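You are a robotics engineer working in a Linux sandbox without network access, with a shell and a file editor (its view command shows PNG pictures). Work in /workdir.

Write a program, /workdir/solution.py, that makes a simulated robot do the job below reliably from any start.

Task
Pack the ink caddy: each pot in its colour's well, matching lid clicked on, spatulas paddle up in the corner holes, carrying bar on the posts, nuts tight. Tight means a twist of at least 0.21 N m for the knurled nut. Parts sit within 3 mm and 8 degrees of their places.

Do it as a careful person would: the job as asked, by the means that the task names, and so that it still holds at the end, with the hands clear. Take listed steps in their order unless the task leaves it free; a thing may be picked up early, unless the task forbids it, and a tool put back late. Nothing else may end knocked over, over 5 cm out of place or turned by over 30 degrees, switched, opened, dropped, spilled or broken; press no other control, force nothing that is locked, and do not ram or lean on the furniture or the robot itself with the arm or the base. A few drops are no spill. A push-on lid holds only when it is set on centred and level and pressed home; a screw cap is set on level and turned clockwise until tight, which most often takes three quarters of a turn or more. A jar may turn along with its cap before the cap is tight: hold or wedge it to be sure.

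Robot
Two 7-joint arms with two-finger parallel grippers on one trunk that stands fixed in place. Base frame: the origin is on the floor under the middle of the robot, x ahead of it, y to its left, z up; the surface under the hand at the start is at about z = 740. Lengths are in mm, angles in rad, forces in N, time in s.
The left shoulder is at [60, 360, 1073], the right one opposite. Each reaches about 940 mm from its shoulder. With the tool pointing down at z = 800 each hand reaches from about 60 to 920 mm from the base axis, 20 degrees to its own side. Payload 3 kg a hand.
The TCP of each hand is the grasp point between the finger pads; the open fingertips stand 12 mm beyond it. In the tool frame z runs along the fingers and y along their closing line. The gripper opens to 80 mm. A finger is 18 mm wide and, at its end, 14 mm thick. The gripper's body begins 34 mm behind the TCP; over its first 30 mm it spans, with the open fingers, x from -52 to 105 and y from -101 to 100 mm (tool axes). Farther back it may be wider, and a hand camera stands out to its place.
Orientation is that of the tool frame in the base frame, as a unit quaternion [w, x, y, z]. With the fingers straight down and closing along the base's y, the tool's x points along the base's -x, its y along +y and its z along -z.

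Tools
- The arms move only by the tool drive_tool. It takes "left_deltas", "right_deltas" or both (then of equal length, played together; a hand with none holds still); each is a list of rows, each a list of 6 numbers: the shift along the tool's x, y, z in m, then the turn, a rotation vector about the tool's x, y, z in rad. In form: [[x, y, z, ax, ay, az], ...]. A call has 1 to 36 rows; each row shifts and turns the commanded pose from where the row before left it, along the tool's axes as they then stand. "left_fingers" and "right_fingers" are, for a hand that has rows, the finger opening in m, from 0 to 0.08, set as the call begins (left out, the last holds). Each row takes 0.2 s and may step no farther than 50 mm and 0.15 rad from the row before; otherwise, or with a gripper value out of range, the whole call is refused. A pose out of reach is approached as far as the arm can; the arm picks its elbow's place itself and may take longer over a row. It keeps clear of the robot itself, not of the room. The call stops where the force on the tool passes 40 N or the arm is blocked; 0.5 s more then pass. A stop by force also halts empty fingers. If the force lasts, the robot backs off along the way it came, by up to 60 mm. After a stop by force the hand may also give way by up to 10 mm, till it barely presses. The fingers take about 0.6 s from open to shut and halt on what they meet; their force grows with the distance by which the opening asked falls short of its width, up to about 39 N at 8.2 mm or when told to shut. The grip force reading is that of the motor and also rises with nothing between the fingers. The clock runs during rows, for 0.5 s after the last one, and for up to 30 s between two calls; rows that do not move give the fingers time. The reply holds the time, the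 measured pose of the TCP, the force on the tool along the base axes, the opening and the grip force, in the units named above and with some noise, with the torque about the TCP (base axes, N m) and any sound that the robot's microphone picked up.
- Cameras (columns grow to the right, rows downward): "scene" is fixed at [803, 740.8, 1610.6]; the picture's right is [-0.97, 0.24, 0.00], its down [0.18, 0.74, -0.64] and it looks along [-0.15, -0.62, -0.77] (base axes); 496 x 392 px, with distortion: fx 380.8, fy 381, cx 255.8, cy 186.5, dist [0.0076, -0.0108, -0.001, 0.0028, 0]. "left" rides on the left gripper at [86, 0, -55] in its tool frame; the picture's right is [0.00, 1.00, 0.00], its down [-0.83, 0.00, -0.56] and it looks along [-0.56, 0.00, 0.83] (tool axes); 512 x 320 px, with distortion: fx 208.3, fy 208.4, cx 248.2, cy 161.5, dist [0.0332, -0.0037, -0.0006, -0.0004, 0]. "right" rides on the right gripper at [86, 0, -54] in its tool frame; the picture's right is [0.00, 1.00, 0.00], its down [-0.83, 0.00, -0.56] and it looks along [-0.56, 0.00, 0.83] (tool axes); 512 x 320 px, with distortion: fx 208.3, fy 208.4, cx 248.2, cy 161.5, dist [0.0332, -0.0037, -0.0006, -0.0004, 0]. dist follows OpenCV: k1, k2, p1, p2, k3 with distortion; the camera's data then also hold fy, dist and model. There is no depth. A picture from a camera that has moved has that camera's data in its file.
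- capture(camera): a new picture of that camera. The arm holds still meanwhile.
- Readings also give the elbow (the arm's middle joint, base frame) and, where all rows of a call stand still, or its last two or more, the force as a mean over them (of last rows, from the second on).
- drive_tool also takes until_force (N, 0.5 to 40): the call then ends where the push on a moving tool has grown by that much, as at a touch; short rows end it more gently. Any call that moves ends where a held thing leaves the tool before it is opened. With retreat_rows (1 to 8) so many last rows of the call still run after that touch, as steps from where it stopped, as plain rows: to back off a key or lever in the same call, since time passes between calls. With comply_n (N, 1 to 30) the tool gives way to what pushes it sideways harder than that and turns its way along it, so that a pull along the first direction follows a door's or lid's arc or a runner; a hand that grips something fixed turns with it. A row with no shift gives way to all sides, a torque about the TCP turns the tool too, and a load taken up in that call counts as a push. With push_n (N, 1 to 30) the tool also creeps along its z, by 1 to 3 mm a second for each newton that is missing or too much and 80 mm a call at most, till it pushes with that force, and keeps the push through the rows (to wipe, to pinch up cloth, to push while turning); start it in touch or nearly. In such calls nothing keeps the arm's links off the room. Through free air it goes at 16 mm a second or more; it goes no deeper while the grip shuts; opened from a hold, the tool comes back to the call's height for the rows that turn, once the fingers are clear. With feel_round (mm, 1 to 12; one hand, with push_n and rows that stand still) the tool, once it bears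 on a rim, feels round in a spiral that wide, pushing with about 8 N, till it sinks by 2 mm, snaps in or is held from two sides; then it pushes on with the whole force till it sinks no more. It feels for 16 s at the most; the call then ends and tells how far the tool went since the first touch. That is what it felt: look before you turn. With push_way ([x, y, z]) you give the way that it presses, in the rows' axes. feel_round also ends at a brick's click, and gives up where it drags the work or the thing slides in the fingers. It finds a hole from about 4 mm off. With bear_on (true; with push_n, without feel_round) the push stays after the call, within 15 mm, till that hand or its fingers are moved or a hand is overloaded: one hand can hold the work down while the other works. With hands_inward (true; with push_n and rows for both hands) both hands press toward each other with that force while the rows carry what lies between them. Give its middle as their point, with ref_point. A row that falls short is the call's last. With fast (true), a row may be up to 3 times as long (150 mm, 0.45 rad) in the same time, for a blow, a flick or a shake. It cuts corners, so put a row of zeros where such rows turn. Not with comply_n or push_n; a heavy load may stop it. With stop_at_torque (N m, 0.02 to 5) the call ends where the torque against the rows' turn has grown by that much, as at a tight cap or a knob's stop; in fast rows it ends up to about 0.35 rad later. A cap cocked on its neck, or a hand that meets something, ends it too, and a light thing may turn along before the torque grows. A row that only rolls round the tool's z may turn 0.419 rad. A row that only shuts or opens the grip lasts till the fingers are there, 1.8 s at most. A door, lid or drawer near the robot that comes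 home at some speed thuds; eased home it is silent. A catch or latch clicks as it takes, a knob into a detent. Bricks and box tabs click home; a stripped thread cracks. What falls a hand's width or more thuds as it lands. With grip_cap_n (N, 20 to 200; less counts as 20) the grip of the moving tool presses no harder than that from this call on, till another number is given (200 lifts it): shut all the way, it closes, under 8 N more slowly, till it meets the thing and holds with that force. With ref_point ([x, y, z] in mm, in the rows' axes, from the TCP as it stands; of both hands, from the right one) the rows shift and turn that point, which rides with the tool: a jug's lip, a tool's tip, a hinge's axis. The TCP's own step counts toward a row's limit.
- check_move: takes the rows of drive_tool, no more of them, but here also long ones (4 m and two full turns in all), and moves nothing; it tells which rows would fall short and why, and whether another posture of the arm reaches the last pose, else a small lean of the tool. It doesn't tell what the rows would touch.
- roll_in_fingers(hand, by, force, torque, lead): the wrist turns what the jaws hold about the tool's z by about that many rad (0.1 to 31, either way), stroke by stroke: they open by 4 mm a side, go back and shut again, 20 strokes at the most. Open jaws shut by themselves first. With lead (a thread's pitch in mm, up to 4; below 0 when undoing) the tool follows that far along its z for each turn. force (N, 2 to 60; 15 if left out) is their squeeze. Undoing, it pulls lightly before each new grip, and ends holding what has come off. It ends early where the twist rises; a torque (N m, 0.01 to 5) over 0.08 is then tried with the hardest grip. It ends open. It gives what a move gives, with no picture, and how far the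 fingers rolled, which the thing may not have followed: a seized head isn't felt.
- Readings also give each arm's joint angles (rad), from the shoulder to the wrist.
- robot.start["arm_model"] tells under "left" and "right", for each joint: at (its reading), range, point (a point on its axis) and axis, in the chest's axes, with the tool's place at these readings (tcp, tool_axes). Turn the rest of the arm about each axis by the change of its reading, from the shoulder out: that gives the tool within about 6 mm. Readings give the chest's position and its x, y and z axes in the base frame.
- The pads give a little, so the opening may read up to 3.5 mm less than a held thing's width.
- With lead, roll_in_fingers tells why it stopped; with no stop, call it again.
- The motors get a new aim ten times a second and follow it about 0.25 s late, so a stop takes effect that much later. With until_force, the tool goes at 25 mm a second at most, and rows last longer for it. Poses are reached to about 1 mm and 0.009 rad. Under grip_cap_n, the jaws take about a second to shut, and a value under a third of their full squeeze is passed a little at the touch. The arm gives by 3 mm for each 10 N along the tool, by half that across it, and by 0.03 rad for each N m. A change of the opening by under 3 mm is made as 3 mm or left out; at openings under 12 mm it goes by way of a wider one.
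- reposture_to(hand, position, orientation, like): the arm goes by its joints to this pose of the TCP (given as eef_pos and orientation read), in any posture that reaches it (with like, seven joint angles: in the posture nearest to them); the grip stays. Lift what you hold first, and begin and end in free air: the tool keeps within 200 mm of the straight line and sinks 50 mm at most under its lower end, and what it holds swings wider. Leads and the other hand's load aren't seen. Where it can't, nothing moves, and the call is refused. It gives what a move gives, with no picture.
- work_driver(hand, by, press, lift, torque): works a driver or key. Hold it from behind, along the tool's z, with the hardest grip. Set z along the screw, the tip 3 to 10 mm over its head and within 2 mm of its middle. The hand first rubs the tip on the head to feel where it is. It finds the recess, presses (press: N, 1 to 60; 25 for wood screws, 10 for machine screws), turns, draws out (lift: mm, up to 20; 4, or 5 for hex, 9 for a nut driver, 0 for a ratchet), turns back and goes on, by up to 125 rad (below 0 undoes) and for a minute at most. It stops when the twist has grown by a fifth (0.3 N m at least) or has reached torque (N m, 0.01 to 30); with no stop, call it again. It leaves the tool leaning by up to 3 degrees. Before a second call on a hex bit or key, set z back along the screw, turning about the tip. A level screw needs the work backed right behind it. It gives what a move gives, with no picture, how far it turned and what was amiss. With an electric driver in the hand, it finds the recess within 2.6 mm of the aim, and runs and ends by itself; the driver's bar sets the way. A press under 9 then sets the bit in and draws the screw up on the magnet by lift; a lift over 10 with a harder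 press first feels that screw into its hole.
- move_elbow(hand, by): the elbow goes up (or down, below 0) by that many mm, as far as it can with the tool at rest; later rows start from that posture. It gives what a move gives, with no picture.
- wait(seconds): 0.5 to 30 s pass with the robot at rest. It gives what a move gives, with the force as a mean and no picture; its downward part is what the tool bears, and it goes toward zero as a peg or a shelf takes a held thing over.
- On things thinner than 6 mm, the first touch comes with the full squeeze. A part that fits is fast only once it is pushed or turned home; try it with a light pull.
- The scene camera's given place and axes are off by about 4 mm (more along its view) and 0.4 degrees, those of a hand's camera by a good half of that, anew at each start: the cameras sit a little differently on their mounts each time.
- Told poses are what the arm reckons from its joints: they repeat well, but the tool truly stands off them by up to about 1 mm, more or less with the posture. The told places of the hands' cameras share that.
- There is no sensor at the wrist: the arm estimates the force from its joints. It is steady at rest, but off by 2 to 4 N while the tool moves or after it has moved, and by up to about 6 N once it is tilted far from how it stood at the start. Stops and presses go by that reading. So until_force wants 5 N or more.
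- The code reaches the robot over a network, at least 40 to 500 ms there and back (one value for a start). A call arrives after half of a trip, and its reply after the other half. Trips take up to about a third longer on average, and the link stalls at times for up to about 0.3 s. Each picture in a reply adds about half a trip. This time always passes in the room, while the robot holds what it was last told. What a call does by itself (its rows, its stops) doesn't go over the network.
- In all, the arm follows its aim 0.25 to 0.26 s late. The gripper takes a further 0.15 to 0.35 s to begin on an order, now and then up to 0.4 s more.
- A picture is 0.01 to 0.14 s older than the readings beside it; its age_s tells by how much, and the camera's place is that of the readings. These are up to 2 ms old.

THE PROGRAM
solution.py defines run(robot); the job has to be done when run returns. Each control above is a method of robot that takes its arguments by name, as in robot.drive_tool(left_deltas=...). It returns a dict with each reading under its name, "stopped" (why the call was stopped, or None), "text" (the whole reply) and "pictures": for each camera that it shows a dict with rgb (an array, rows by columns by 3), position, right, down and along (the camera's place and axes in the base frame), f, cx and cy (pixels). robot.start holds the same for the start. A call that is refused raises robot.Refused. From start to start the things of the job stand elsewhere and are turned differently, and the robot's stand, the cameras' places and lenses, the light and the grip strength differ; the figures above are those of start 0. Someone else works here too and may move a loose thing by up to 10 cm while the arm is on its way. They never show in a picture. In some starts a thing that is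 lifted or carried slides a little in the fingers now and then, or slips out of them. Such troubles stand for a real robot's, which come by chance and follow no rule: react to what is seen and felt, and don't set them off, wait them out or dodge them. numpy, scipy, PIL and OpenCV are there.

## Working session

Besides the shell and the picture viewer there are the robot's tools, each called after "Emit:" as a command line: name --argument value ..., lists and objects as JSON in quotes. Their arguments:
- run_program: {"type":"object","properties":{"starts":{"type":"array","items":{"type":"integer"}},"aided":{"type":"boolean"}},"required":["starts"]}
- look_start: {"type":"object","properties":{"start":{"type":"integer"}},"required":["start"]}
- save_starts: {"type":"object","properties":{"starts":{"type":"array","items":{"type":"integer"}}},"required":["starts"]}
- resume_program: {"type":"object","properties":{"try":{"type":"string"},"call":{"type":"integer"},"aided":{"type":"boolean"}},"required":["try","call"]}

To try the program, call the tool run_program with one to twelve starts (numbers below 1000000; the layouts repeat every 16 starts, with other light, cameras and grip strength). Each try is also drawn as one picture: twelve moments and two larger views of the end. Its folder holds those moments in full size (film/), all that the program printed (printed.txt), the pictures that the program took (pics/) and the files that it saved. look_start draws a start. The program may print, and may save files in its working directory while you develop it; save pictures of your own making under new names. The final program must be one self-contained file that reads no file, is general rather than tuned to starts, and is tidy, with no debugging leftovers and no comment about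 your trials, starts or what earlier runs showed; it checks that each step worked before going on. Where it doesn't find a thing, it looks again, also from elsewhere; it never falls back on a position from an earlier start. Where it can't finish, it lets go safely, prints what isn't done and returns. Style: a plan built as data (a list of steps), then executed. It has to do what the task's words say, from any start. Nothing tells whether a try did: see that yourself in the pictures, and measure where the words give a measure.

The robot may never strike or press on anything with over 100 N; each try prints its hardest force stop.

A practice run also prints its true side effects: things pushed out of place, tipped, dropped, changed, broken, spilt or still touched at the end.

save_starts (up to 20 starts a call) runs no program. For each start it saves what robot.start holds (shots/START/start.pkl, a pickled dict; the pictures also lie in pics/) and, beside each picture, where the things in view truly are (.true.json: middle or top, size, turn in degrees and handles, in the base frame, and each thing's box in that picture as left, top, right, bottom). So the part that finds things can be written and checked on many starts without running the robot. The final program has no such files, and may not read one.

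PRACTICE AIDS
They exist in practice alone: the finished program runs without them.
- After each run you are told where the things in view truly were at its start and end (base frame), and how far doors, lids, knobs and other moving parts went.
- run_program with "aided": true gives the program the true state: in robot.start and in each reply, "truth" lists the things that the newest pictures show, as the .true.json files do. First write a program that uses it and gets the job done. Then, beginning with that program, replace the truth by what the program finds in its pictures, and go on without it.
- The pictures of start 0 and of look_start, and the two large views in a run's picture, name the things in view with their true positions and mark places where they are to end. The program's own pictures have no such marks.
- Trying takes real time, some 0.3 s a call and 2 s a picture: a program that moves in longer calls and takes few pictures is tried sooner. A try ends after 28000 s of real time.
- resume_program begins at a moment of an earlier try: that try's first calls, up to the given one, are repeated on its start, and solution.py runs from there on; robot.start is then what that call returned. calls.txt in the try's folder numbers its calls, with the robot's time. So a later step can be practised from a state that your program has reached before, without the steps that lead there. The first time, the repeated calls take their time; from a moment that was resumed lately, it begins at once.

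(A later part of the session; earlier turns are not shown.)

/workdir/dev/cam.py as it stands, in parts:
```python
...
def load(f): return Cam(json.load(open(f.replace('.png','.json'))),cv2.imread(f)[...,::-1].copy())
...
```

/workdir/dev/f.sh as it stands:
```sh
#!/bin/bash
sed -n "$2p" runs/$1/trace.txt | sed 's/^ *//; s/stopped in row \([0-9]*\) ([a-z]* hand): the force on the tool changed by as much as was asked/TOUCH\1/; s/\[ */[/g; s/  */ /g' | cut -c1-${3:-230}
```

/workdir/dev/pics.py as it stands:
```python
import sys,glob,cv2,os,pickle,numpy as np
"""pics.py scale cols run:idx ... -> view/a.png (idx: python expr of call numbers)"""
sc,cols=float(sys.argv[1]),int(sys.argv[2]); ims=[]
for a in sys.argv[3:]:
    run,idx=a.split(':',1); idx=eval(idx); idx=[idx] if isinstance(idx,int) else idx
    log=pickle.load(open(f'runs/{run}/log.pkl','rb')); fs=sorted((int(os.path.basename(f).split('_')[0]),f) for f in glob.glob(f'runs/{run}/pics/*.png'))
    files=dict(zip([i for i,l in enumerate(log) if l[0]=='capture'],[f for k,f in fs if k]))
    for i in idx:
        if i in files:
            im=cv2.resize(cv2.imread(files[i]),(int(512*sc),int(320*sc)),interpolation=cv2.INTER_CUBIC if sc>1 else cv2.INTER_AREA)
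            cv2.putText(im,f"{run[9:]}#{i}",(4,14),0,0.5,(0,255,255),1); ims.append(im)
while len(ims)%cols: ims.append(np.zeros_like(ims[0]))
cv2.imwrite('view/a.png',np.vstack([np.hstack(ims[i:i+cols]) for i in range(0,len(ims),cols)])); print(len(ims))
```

```bash
cd /workdir; dev/f.sh 011_start105 469,549 230; dev/f.sh 011_start108 616,655 230
```

```text
== seat carrying bar [390.2 99.1 740.0 y-0.2 t0.0]
#265 t530 l n17 [391.0 161.9 819.1 y-90.2 t0.3] F[-2.2, -0.9, 1.5] o45.0 fingers=0.045 
#266 capture left
measure carrying bar [384.0 94.1 740.0 y-0.2 t0.0] d[-6.1 -5. -0. ] s0.10 n124
!! LOST carrying bar [390.2 99.1 740.0 y-0.2 t0.0]
hunt ['carrying bar']
#267 t533 l n8 [390.6 100.3 992.2 y-83.7 t6.4] F[-0.8, 1.6, -0.7] o80.0 fingers=0.08 
#268 capture left
#269 t536 l n14 [390.4 100.1 992.5 y176.4 t6.1] F[-1.4, 0.1, 0.5] o80.0 fingers=0.08 
#270 capture left
#271 t542 l n27 [390.4 99.9 992.0 y17.0 t6.1] F[-0.7, 0.7, 1.3] o80.0 fingers=0.08 
#272 capture left
measure nut [519.0 -34.0 754.6 y177.4 t91.5] d[-2.3 -2.5 0.3] s0.63 n82
spot carrying bar [451.6 69.1 751.8 y1.8 t0.0] s0.33 n456
spot carrying bar [451.6 70.8 739.7 y1.4 t0.0] s0.75 n456
hunted []
#273 t551 l n19 [450.7 133.3 820.2 y-88.5 t0.3] F[-0.5, -0.8, 1.6] o45.0 fingers=0.045 
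#274 capture left
measure carrying bar [451.6 71.1 739.8 y1.4 t0.0] d[-0. 0.3 0.1] s0.84 n121
pick carrying bar left cost 2.3 (-62, 0, 5.5) (270, 0, 0) [450.1 133.1 754.4 y-88.6 t0.0]
#275 t552 l n1 [450.0 134.0 804.2 y-88.6 t0.5] F[0.7, 0.2, 0.9] o32.9 fingers=0.033 
#276 t556 l n13 [449.9 133.8 753.4 y-88.6 t0.5] F[-0.5, -0.2, 2.1] o32.9 force=7 
#277 t557 l n1 [450.0 133.7 753.5 y-88.6 t0.5] F[-0.7, -0.3, 2.1] o23.2 n=60 fingers=0 
set_down [0.0 0.0 92.0 y0.0 t0.0]
#278 t561 l n18 [701.7 71.5 892.8 y-90.2 t0.4] F[0.0, -0.5, 0.8] o23.2 
#279 capture left
grip carrying bar d[0.4 0.1 0. ] r[-0. 0. 0.1] foot[-61.5 0.1 14. ] s 0.64 0.65 0.65 0.50 44
caddy True [701.4 9.0 751.9 y-0.3 t0.0] s0.71 n85
#280 t562 l n1 [701.4 71.4 891.7 y-90.2 t0.4] F[-0.8, 0.2, 1.2] o23.2 
#281 t566 l n16 [701.1 71.4 857.6 y-90.2 t0.4] F[-0.1, 0.7, 1.9] o23.2 force=7 TOUCH16
inserted d[-0.4 -0.1 -0.1]
#282 t567 l n1 [701.1 71.3 857.5 y-90.2 t0.4] F[-0.2, 0.7, 2.0] o33.2 fingers=0.033 
#283 t569 l n4 [700.8 71.2 922.3 y-90.2 t0.4] F[0.7, 0.0, -0.9] o33.2 
#284 capture left
caddy True [701.0 9.2 751.9 y-0.3 t0.0] s0.73 n147
measure carrying bar [700.5 9.2 843.9 y-0.3 t0.0] d[-0.5 -0. 0. ] s0.75 n89
confirmed
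== screw_on nut [519.0 -34.0 754.6 y177.4 t91.5]
#285 t586 l n19 [509.0 -31.8 823.4 y177.3 t51.4] F[-2.5, -1.5, -0.3] o50.2 fingers=0.05 
#286 capture left
measure nut [520.8 -33.7 754.6 y178.0 t91.2] d[1.7 0.2 -0. ] s0.43 n62
pick nut left cost 22.1 (0, 0, 10.5) (0, -40, 0) [510.3 -33.4 758.9 y178.0 t51.2]
#287 t588 l n1 [510.2 -33.0 808.6 y177.7 t51.3] F[-3.0, -1.4, 0.6] o38.1 fingers=0.038 
#288 t591 l n13 [509.8 -32.7 758.8 y177.7 t51.3] F[-2.2, -0.7, 0.2] o38.1 force=7 
#289 t592 l n1 [509.8 -32.7 758.8 y177.7 t51.3] F[-2.3, -0.8, 0.2] o27.3 n=60 fingers=0 
set_down [467.0 -35.6 740.0 y0.0 t0.0]
#290 t596 l n13 [470.9 -35.2 767.5 y179.9 t10.1] F[0.7, 0.9, 0.1] o27.3 
#291 capture left
grip nut d[-0.2 0.1 -0.2] r[-0. -0. 0.1] foot[2.9 0. 11. ] s 0.60 0.60 0.62 0.48 32
#292 t597 l n1 [471.7 -34.8 767.7 y179.9 t9.8] F[0.5, 0.6, 0.0] o27.3 
#293 t599 l n8 [471.4 -34.9 755.4 y179.8 t9.8] F[-0.5, 0.8, 1.1] o27.3 force=7 TOUCH7
inserted d[-0.7 0.3 -0.6]
#294 t600 l n1 [471.4 -34.7 755.4 y179.9 t9.6] F[-0.5, 0.9, 1.6] o38.4 fingers=0.038 
#295 t601 l n4 [471.7 -34.9 820.3 y179.9 t9.6] F[1.6, -0.3, -0.9] o38.4 
#296 capture left
measure nut [473.3 -36.2 739.9 y0.0 t0.0] d[6.3 -0.6 -0.1] s0.68 n71
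confirmed
#297 t606 l n11 [474.4 -35.5 820.2 y180.0 t0.3] F[-0.9, 0.1, 1.0] o50.5 fingers=0.05 
#298 capture left
measure nut [473.4 -35.9 739.8 y0.0 t0.0] d[0.2 0.3 -0.1] s0.67 n71
measure nut [464.2 -150.6 740.2 y0.0 t0.0] d[-2.1 -1.4 -0. ] s0.80 n75
pick nut left cost 0.0 (0, 0, 10.5) (180, 0, 0) [473.4 -35.9 754.8 y180.0 t0.0]
#299 t608 l n1 [473.5 -35.6 805.3 y180.0 t0.3] F[-0.5, -0.1, 2.4] o38.4 fingers=0.038 
#300 t611 l n13 [473.6 -35.8 755.0 y180.0 t0.4] F[0.1, 0.6, 0.0] o38.4 force=7 
#301 t612 l n1 [473.7 -35.8 755.1 y180.0 t0.3] F[0.6, 0.2, 0.9] o27.6 n=60 fingers=0 
#302 t616 l n18 [701.8 147.6 891.8 y-150.3 t0.2] F[-0.7, -0.1, 0.4] o27.6 
#303 capture left
grip nut d[-0.2 0.1 -0.2] r[0. 0. -0.] foot[-0.2 0.1 14.9] s 0.69 0.64 0.68 0.62 51
caddy True [700.6 9.1 752.3 y-0.3 t0.0] s0.69 n250
#304 t618 l n1 [701.4 145.1 893.4 y-150.3 t0.3] F[-0.2, 0.3, 0.1] o27.6 
#305 t620 l n9 [701.6 146.1 877.6 y-150.3 t0.3] F[-0.5, 0.5, 1.4] o27.6 force=7 TOUCH8
inserted d[-0.2 -0.2 -0.7]
#306 t670 l n0 [701.8 146.0 874.7 y-146.8 t1.0] F[-0.4, 1.5, 1.9] o42.5 by=12.5 force=15 torque=0.3 lead=1.25 fingers rolled: 12.497 strokes: 5
#307 t722 l n0 [701.2 145.6 871.1 y-143.5 t1.2] F[0.8, -0.2, -0.3] o42.5 by=12.5 force=15 torque=0.3 lead=1.25 fingers rolled: 12.497 strokes: 5
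#308 t790 l n0 [700.9 150.7 866.1 y-39.6 t1.8] F[-0.3, 0.7, 1.1] o0.0 by=12.5 force=15 torque=0.3 lead=1.25 fingers rolled: 10.367 strokes: 5 stopped: the grip shut on nothing
!! TROUBLE the nut has come off its stud
recover
#309 t791 l n1 [700.9 150.7 866.1 y-39.6 t1.8] F[-0.3, 0.7, 1.1] o0.0 
!! LOST nut [700.9 150.1 851.1 y-39.6 t2.1]
#310 t792 l n1 [700.9 150.7 866.1 y-39.6 t1.8] F[0.6, 0.5, 1.2] o34.1 fingers=0.034 
#311 t793 l n3 [700.3 150.8 911.6 y-39.6 t1.8] F[0.6, 1.4, 0.5] o34.1 
== screw_on nut [435.9 -52.3 740.1 y0.0 t0.0]
hunt ['nut']
#356 t1054 r n14 [391.7 -511.4 990.5 y20.6 t5.7] F[0.1, -1.6, -0.2] o79.6 fingers=0.08 
#357 capture right
#358 t1059 r n14 [388.0 -512.9 992.5 y-80.0 t5.9] F[-0.3, -0.5, -1.3] o79.6 fingers=0.08 
#359 capture right
#360 t1066 r n27 [389.9 -512.3 992.5 y120.2 t5.7] F[-0.4, -1.8, 0.6] o79.6 fingers=0.08 
#361 capture right
spot nut [356.9 -654.9 753.4 y-5.9 t79.6] s0.30 n142
spot nut [365.0 -607.7 743.2 y57.3 t15.4] s0.27 n206
spot nut [544.7 -623.3 753.4 y-121.8 t81.7] s0.27 n140
spot nut [489.1 -355.8 748.5 y90.2 t56.1] s0.40 n142
hunted []
#362 t1073 r n15 [436.0 -53.7 819.7 y180.0 t0.1] F[0.1, -0.5, -1.3] o49.6 fingers=0.05 
#363 capture right
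measure nut [435.9 -52.8 740.0 y0.0 t0.0] d[-0.1 -0.5 -0. ] s0.72 n71
pick nut right cost 0.1 (0, 0, 10.5) (180, 0, 0) [435.9 -52.8 755.0 y180.0 t0.0]
#364 t1075 r n1 [437.1 -54.1 804.8 y180.0 t0.1] F[-0.4, -1.3, 1.4] o37.6 fingers=0.038 
#365 t1079 r n13 [437.2 -53.4 754.4 y180.0 t0.0] F[0.3, -0.7, 0.0] o37.6 force=7 
#366 t1080 r n1 [437.1 -53.4 754.6 y180.0 t0.1] F[0.7, -0.5, -0.1] o29.6 n=60 fingers=0 
#367 t1084 r n17 [652.7 -28.5 892.5 y170.2 t0.4] F[-1.3, -1.3, -1.8] o29.6 
#368 capture right
grip nut d[-0.2 0.3 -0.3] r[-0. -0.1 -0. ] foot[-0.8 0.3 14.7] s 0.64 0.66 0.57 0.65 52
caddy False [656.0 120.6 752.0 y-0.2 t0.0] s0.14 n230
!! TROUBLE the caddy is not where it was
recover
#369 t1086 r n1 [652.6 -28.5 892.5 y170.2 t0.4] F[-1.4, -1.3, -1.7] o29.6 
set_down [654.7 -113.2 752.0 y-0.0 t0.0]
#370 t1093 r n16 [655.9 -114.4 867.5 y119.9 t0.3] F[1.4, 0.3, -0.1] o29.6 stopped in row 15 (right hand): the force on the tool passed its limit at 70 N (the readings are from after the stop); the commanded pose is now the measure
!! TROUBLE the right arm was stopped: stopped in row 15 (right hand): the force on the tool passed its limit at 70 N (the readings are from after the stop); the commanded pose is now the measured one
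set_down [654.6 -128.2 752.0 y-0.0 t0.0]
#371 t1095 r n8 [657.8 -128.9 837.6 y120.0 t1.3] F[-0.3, -0.8, 3.3] o29.6 stopped in row 8 (right hand): the force on the tool passed its limit at 101 N (the readings are from after the stop); the commanded pose is now the measure
!! TROUBLE the right arm was stopped: stopped in row 8 (right hand): the force on the tool passed its limit at 101 N (the readings are from after the stop); the commanded pose is now the measured one
set_down [579.7 -113.1 752.0 y-0.0 t0.0]
#372 t1098 r n11 [584.1 -113.0 839.5 y100.1 t0.9] F[0.0, -2.0, 4.6] o28.4 stopped in row 11 (right hand): the force on the tool passed its limit at 49 N (the readings are from after the stop); the commanded pose is now the measure
!! TROUBLE the right arm was stopped: stopped in row 11 (right hand): the force on the tool passed its limit at 49 N (the readings are from after the stop); the commanded pose is now the measured one
#373 t1100 r n24 [584.2 -113.1 839.6 y100.1 t1.0] F[0.4, -0.5, 0.4] o28.4 force=7 TOUCH3
!! LOST nut [582.5 -110.9 824.9 y100.2 t1.1]
#374 t1101 r n1 [584.2 -113.3 839.9 y100.1 t0.7] F[0.1, -2.7, -0.4] o34.4 fingers=0.034 
#375 t1103 r n4 [583.8 -113.4 911.4 y100.1 t0.7] F[-2.2, -0.7, -1.6] o34.4 
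```

```bash
cd /workdir; dev/f.sh 011_start104 158,178 170; dev/f.sh 011_start104 220,226 200; dev/f.sh 011_start107 445,464 170; grep -h "held thing left" runs/011_start10[247]/trace.txt | cut -c1-140
```

```text
#83 t183 l n1 [503.4 210.1 793.6 y-19.5 t0.3] F[-0.7, 0.7, 4.6] o48.0 n=60 fingers=0 
set_down [44.0 0.0 6.0 y0.0 t0.0]
#84 t186 l n14 [642.1 101.1 860.4 y-27.0 t0.6] F[-1.2, 0.3, 0.0] o0.0 stopped in row 10 (left hand): the held thing left the tool; the commanded pose is now the measured 
!! TROUBLE the left arm was stopped: stopped in row 10 (left hand): the held thing left the tool; the commanded pose is now the measured one
recover
#85 t187 l n1 [641.8 101.1 859.9 y-27.0 t0.6] F[-1.0, -0.5, -0.3] o0.0 
!! LOST yellow pot [640.9 101.2 818.5 y-27.5 t0.6]
#86 t188 l n1 [641.8 101.1 859.9 y-27.0 t0.6] F[-1.1, -0.5, -0.3] o52.8 fingers=0.053 
#87 t189 l n4 [642.7 101.0 911.9 y-26.9 t0.6] F[0.8, -1.2, -1.7] o52.8 
== seat yellow pot None
hunt ['yellow pot']
#88 t191 l n7 [640.7 101.8 992.1 y-69.0 t5.9] F[-1.0, -0.9, -1.8] o79.7 fingers=0.08 
#89 capture left
#90 t195 l n14 [642.0 102.2 991.8 y31.1 t6.0] F[-0.9, -1.5, 0.8] o79.7 fingers=0.08 
#91 capture left
#92 t201 l n27 [642.3 101.5 991.5 y-169.2 t6.4] F[0.5, -0.2, -0.2] o79.7 fingers=0.08 
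#93 capture left
measure nut [451.7 81.5 740.0 y0.0 t0.0] d[-1. -0.4 -0. ] s0.77 n72
#94 t203 l n7 [651.4 379.8 1011.9 y-163.5 t5.6] F[0.8, -1.0, 0.2] o79.7 fingers=0.08 
#95 capture left
#96 t207 l n17 [652.1 380.0 1012.4 y-42.5 t6.2] F[-0.8, -2.1, 0.0] o79.7 fingers=0.08 
#118 t248 l n13 [518.0 302.1 792.5 y-9.8 t0.2] F[-0.7, 0.1, 1.3] o56.6 force=7 
#119 t249 l n1 [517.8 302.0 792.6 y-9.8 t0.3] F[-0.9, 0.0, 1.3] o48.0 n=60 fingers=0 
set_down [-36.0 74.0 6.0 y0.0 t0.0]
#120 t253 l n14 [615.0 133.6 837.8 y-59.6 t0.1] F[-0.7, 1.4, 2.2] o48.0 stopped in row 14 (left hand): the force on the tool passed its limit at 43 N (the readings are from after the stop); the comman
!! TROUBLE the left arm was stopped: stopped in row 14 (left hand): the force on the tool passed its limit at 43 N (the readings are from after the stop); the commanded pose is now the measured one
recover
#121 t254 l n1 [615.0 133.6 837.8 y-59.5 t0.1] F[-0.7, 1.0, 1.3] o48.0 
#250 t561 l n1 [693.0 504.9 853.0 y0.3 t0.1] F[-0.5, 1.5, -0.3] o17.9 n=60 fingers=0 
set_down [62.0 136.0 6.0 y0.0 t0.0]
#251 t564 l n13 [737.4 340.6 889.2 y0.3 t0.1] F[-1.0, 1.3, -0.7] o0.0 stopped in row 10 (left hand): the held thing left the tool; the commanded pose is now the measured 
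!! TROUBLE the left arm was stopped: stopped in row 10 (left hand): the held thing left the tool; the commanded pose is now the measured one
recover
#252 t565 l n1 [737.3 340.8 889.3 y0.3 t0.1] F[-1.1, 1.6, -0.9] o0.0 
!! LOST spatula [737.2 341.4 788.2 y0.4 t0.1]
#253 t566 l n1 [737.3 340.8 889.3 y0.3 t0.1] F[-1.3, 1.7, -1.2] o22.9 fingers=0.023 
#254 t567 l n1 [737.2 340.9 910.9 y0.3 t0.1] F[-0.1, 0.3, -1.2] o22.9 
== seat spatula None
hunt ['spatula']
#255 t570 l n8 [736.5 340.9 992.7 y-46.6 t6.2] F[0.0, 0.1, -1.2] o80.1 fingers=0.08 
#256 capture left
#257 t574 l n14 [736.3 340.7 992.1 y53.4 t6.2] F[-0.4, 0.3, -0.9] o80.1 fingers=0.08 
#258 capture left
#259 t581 l n27 [736.6 341.4 991.6 y-146.7 t6.3] F[-1.0, 0.5, -1.2] o80.1 fingers=0.08 
#260 capture left
measure spatula [617.2 505.5 752.2 y-1.6 t0.1] d[-0.2 0.2 0.1] s0.60 n242
spot spatula [716.7 356.1 752.0 y2.4 t0.0] s0.22 n387
#261 t583 l n4 [700.6 431.1 1011.4 y-158.5 t5.7] F[-0.6, 0.2, -1.7] o80.1 fingers=0.08 
    #36 t103 l n27 [782.9 71.7 872.3 y-89.8 t0.2] F[0.3, 1.0, -1.1] o0.0  stopped in row 4 (left hand): the held thing left the tool; the co
!! TROUBLE the left arm was stopped: stopped in row 4 (left hand): the held thing left the tool; the commanded pose is now the measured one
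    #99 t243 l n19 [621.5 235.4 902.0 y-39.9 t0.2] F[-0.4, 0.2, -0.2] o0.0  stopped in row 5 (left hand): the held thing left the tool; the 
!! TROUBLE the left arm was stopped: stopped in row 5 (left hand): the held thing left the tool; the commanded pose is now the measured one
    #126 t298 l n16 [697.2 272.9 889.0 y-129.9 t0.3] F[-0.6, -0.3, -0.6] o38.0  stopped in row 5 (left hand): the held thing left the tool; 
!! TROUBLE the left arm was stopped: stopped in row 5 (left hand): the held thing left the tool; the commanded pose is now the measured one
    #292 t638 l n13 [641.8 404.2 891.0 y0.5 t0.2] F[-1.1, 0.0, -0.5] o0.0  stopped in row 5 (left hand): the held thing left the tool; the c
!! TROUBLE the left arm was stopped: stopped in row 5 (left hand): the held thing left the tool; the commanded pose is now the measured one
    #84 t186 l n14 [642.1 101.1 860.4 y-27.0 t0.6] F[-1.2, 0.3, 0.0] o0.0  stopped in row 10 (left hand): the held thing left the tool; the 
!! TROUBLE the left arm was stopped: stopped in row 10 (left hand): the held thing left the tool; the commanded pose is now the measured one
    #251 t564 l n13 [737.4 340.6 889.2 y0.3 t0.1] F[-1.0, 1.3, -0.7] o0.0  stopped in row 10 (left hand): the held thing left the tool; the 
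!! TROUBLE the left arm was stopped: stopped in row 10 (left hand): the held thing left the tool; the commanded pose is now the measured one
```

```bash
cd /workdir; python3 dev/pics.py 1 3 011_start104:89,91,93 011_start107:256,258,260; cp view/a.png view/b.png; python3 - <<'E'
import cv2,glob
a=cv2.imread('/workdir/runs/011_start104/pics/000_scene.png'); b=cv2.imread('/workdir/runs/011_start107/pics/000_scene.png')
import numpy as np
cv2.imwrite('/workdir/view/a.png',cv2.resize(np.hstack([a,b]),None,fx=1.4,fy=1.4))
E
```

```text
6
```

View /workdir/view/b.png

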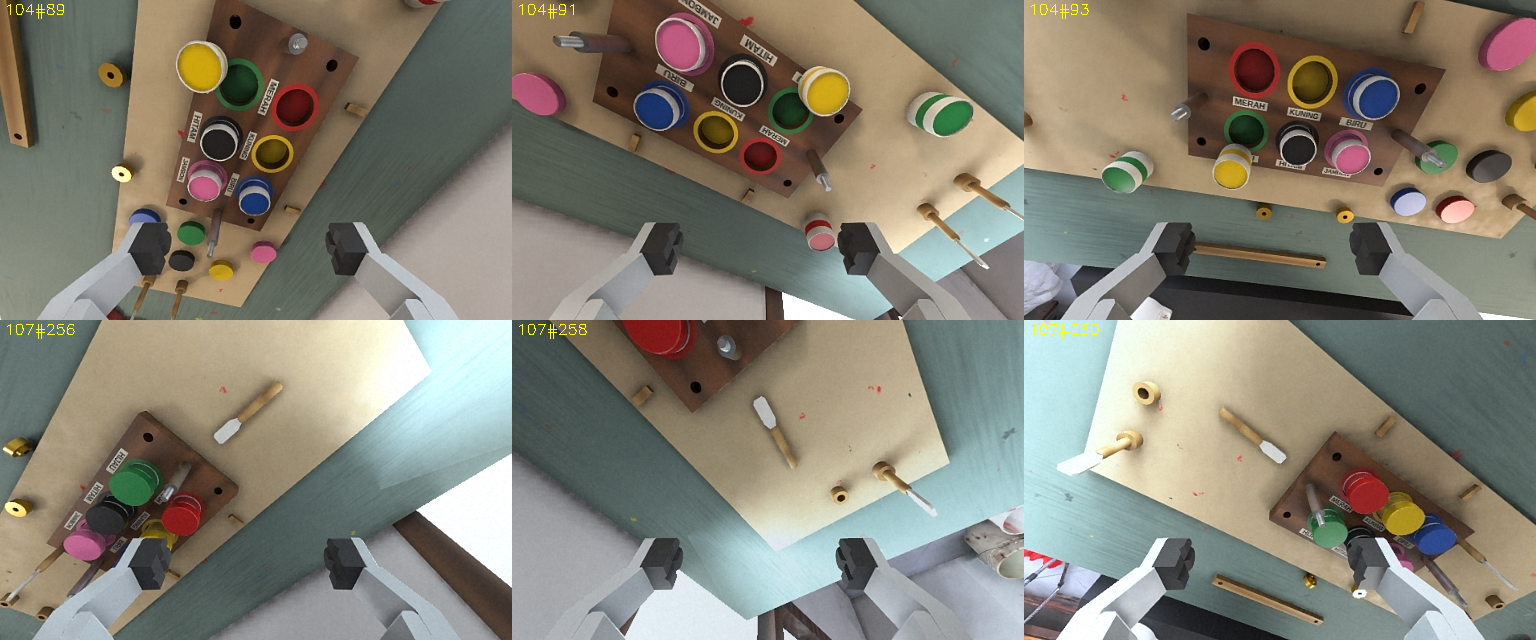

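View /workdir/view/a.png

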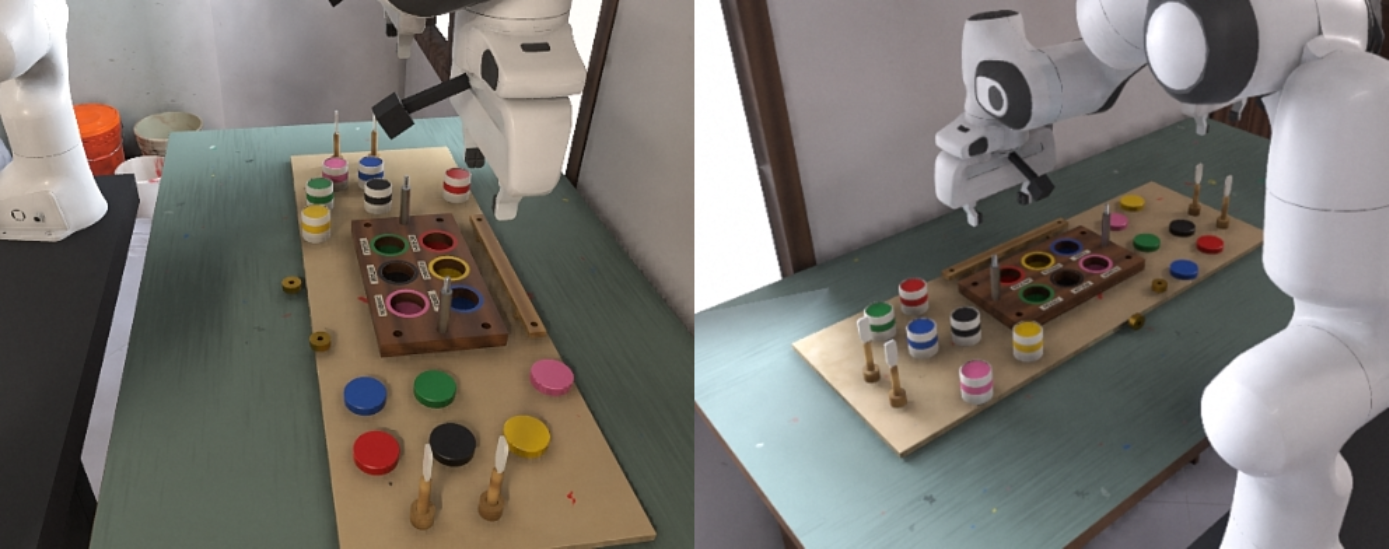

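```bash
cd /workdir; python3 - <<'E'
import pickle,glob,numpy as np
np.set_printoptions(precision=2,suppress=True,linewidth=200)
log=pickle.load(open('runs/011_start105/log.pkl','rb'))
for i in range(305,310):
    r=log[i][2]; print(i,r['t'],r['left_joint angles'],r['left_elbow'],r['left_moment'])
print(log[308][2]['text'])
print(log[0][2]['arm_model']['left']['range'])
for run in sorted(glob.glob('runs/011*')):
    log=pickle.load(open(run+'/log.pkl','rb')); out=[]
    for i,(n,kw,r) in enumerate(log):
        if n=='roll_in_fingers':
            h=kw['hand']; p=[l for l in log[:i] if l[0]!='capture'][-1]
            if p[0]!='roll_in_fingers': out.append(f"\n   {h[0]} q7 {p[2][h+'_joint angles'][6]:.2f} z {p[2][h+'_eef_pos'][2]}")
            out.append(f"[{r['fingers rolled']:.1f}/{r['strokes']} {r[h+'_eef_pos'][2]} q{r[h+'_joint angles'][6]:.1f} {(r['stopped'] or '')[4:9]}]")
    print(run,*out)
E
ls runs/011_start105/film; tail -3 runs/011_start105/calls.txt | cut -c1-200
```

```text
305 619.6 [-2.119, -0.846, 2.283, 1.655, 0.737, 0.998, -2.712] [255.1, 160.0, 1242.0] [0.08, -0.06, 0.15]
306 670.2 [-2.047, -0.925, 2.176, 1.642, 0.838, 1.045, -2.695] [249.1, 142.2, 1225.0] [-0.04, 0.05, 0.01]
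307 721.7 [-2.035, -0.932, 2.169, 1.658, 0.864, 1.025, -2.649] [246.9, 139.1, 1224.1] [0.15, 0.16, -0.19]
308 789.9 [-1.937, -1.105, 1.984, 1.641, 1.066, 1.152, -0.918] [237.1, 110.0, 1184.9] [0.04, 0.02, -0.02]
309 790.7 [-1.937, -1.105, 1.984, 1.641, 1.066, 1.152, -0.918] [237.1, 110.0, 1184.9] [0.03, 0.03, -0.03]
t: 789.9
left_eef_pos: [700.9, 150.7, 866.1]
left_orientation: [0.002, 0.339, 0.941, 0.016]
left_contact_force: [-0.3, 0.7, 1.1]
left_mean force: [-0.21, 1.55, 1.16]
left_moment: [0.04, 0.02, -0.02]
left_opening: 0.0
left_gripper_force: 23.5
left_joint angles: [-1.937, -1.105, 1.984, 1.641, 1.066, 1.152, -0.918]
left_elbow: [237.1, 110.0, 1184.9]
right_eef_pos: [399.0, -561.8, 1048.7]
right_orientation: [0.001, 0.26, 0.966, 0.001]
right_contact_force: [1.5, 1.0, -0.8]
right_mean force: [1.47, 0.97, -0.74]
right_moment: [-0.11, 0.0, 0.03]
right_opening: 27.0
right_gripper_force: 0.0
right_joint angles: [-0.243, -0.463, -0.283, 2.585, -0.145, 1.007, 0.106]
right_elbow: [-14.1, -365.8, 1391.1]
chest position: [-0.0, -0.0, 1073.0]
chest axes: [[1.0, 0.0, 0.0], [0.0, 1.0, 0.0], [0.0, 0.0, 1.0]]
fingers rolled: 10.367
strokes: 5
stopped: the grip shut on nothing
[[-2.86234, 2.86234], [-1.72788, 1.72788], [-2.86234, 2.86234], [0.10472, 3.03687], [-2.86234, 2.86234], [-0.57596, 3.12414], [-3.64774, 2.07694]]
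runs/011_start100 
   l q7 -1.41 z 878.2 [12.5/6 876.3 q-1.5 ] [12.5/6 874.4 q-1.5 ] [12.5/6 873.7 q-1.4 ] [1.0/2 873.8 q-1.4 twist] [0.0/2 873.7 q-1.5 twist] 
   l q7 -1.63 z 878.1 [12.5/6 876.4 q-1.6 ] [12.5/6 875.0 q-1.6 ] [12.5/6 874.6 q-1.5 ] [0.9/2 874.9 q-1.4 twist] [-15.9/6 878.0 q1.8 ] [-12.6/5 880.6 q1.8 ]
runs/011_start101 
   l q7 -2.06 z 877.2 [12.5/6 874.1 q-2.0 ] [12.5/6 871.6 q-1.9 ] [12.5/6 869.3 q-1.9 ] [0.2/2 869.2 q-2.2 twist] [0.0/2 869.1 q-2.2 twist] 
   l q7 -2.46 z 877.1 [12.5/5 874.1 q-2.4 ] [12.5/5 870.9 q-2.3 ] [12.5/5 868.2 q-2.3 ] [0.2/2 868.2 q-2.6 twist] [0.0/2 868.0 q-2.7 twist]
runs/011_start102 
   l q7 -1.50 z 877.1 [12.5/6 875.4 q-1.6 ] [12.5/6 873.6 q-1.6 ] [12.5/6 873.2 q-1.6 ] [0.8/2 873.4 q-1.5 twist] [0.8/1 873.7 q-2.3 ] 
   l q7 -2.23 z 877.3 [12.5/5 875.7 q-2.2 ] [12.5/5 874.2 q-2.2 ] [12.5/5 872.2 q-2.1 ] [0.0/2 872.3 q-2.2 twist] [0.0/2 872.4 q-2.3 twist]
runs/011_start103 
   l q7 -0.90 z 877.1 [12.5/6 874.5 q-0.8 ] [12.5/6 871.6 q-0.8 ] [12.5/6 870.8 q-0.7 ] [0.0/2 870.8 q-0.8 twist] [0.0/2 870.9 q-0.9 twist] 
   l q7 -1.57 z 876.9 [12.5/6 873.9 q-1.6 ] [12.5/6 871.7 q-1.5 ] [12.5/6 869.9 q-1.4 ] [0.4/2 869.5 q-1.9 twist] [0.0/2 869.5 q-2.0 twist]
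runs/011_start104
runs/011_start105 
   l q7 -2.71 z 877.6 [12.5/5 874.7 q-2.7 ] [12.5/5 871.1 q-2.6 ] [10.4/5 866.1 q-0.9 grip ]
runs/011_start106 
   l q7 -1.22 z 878.5 [12.5/6 876.7 q-1.1 ] [12.5/6 874.2 q-1.1 ] [12.5/6 872.4 q-1.0 ] [0.2/2 872.3 q-1.3 twist] [0.0/2 872.3 q-1.4 twist] 
   l q7 0.32 z 877.6 [12.5/5 876.0 q-2.6 ] [12.5/5 874.5 q-2.6 ] [12.5/5 872.5 q-2.5 ] [7.1/8 873.6 q-0.3 ] [4.9/5 873.8 q-1.9 twist] [0.0/2 874.0 q-2.0 twist]
runs/011_start107
runs/011_start108 
   l q7 -1.26 z 876.5 [12.5/6 874.8 q-1.2 ] [12.5/6 874.4 q-1.1 ] [12.5/6 873.7 q-1.1 ] [0.2/2 873.8 q-1.4 twist] [-16.4/6 876.4 q2.1 ] [-15.0/6 879.7 q1.5 ]
runs/011_start109 
   l q7 -1.51 z 877.1 [12.5/6 875.7 q-1.4 ] [12.5/6 873.9 q-1.4 ] [12.5/6 873.0 q-1.3 ] [0.2/2 872.9 q-1.6 twist] [0.0/2 872.8 q-1.8 twist] 
   l q7 0.97 z 878.8 [12.5/5 876.9 q-2.0 ] [12.5/5 874.5 q-1.9 ] [12.5/5 872.3 q-1.9 ] [0.2/2 872.3 q-2.2 twist] [0.0/2 872.3 q-2.3 twist]
runs/011_start110 
   l q7 -2.30 z 877.4 [12.5/5 875.2 q-2.3 ] [12.5/5 872.9 q-2.3 ] [12.5/5 871.3 q-2.3 ] [0.4/2 871.4 q-2.7 twist] [0.0/2 871.5 q-2.8 twist] 
   l q7 -2.85 z 877.3 [12.5/5 875.0 q-2.8 ] [12.5/5 872.9 q-2.8 ] [12.5/5 871.7 q-2.7 ] [0.7/2 871.6 q-2.7 twist] [0.8/2 871.5 q-2.4 ]
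runs/011_start2 
   l q7 -1.76 z 876.7 [12.5/6 874.2 q-1.8 ] [12.5/6 871.7 q-1.7 ] [12.5/6 868.4 q-1.7 ] [0.8/2 868.5 q-1.6 twist] [0.8/2 868.2 q-2.5 ] 
   r q7 0.27 z 878.0 [12.5/6 875.8 q0.2 ] [12.5/6 873.8 q0.1 ] [12.5/6 871.9 q0.1 ] [0.8/2 871.9 q-0.0 twist] [0.0/2 871.8 q0.0 twist]
00_0s.png
01_43s.png
02_91s.png
03_130s.png
04_185s.png
05_232s.png
06_325s.png
07_405s.png
08_561s.png
09_878s.png
10_975s.png
11_1128s.png
486 1124.8 s drive_tool
487 1126.4 s drive_tool
488 1127.6 s drive_tool
```

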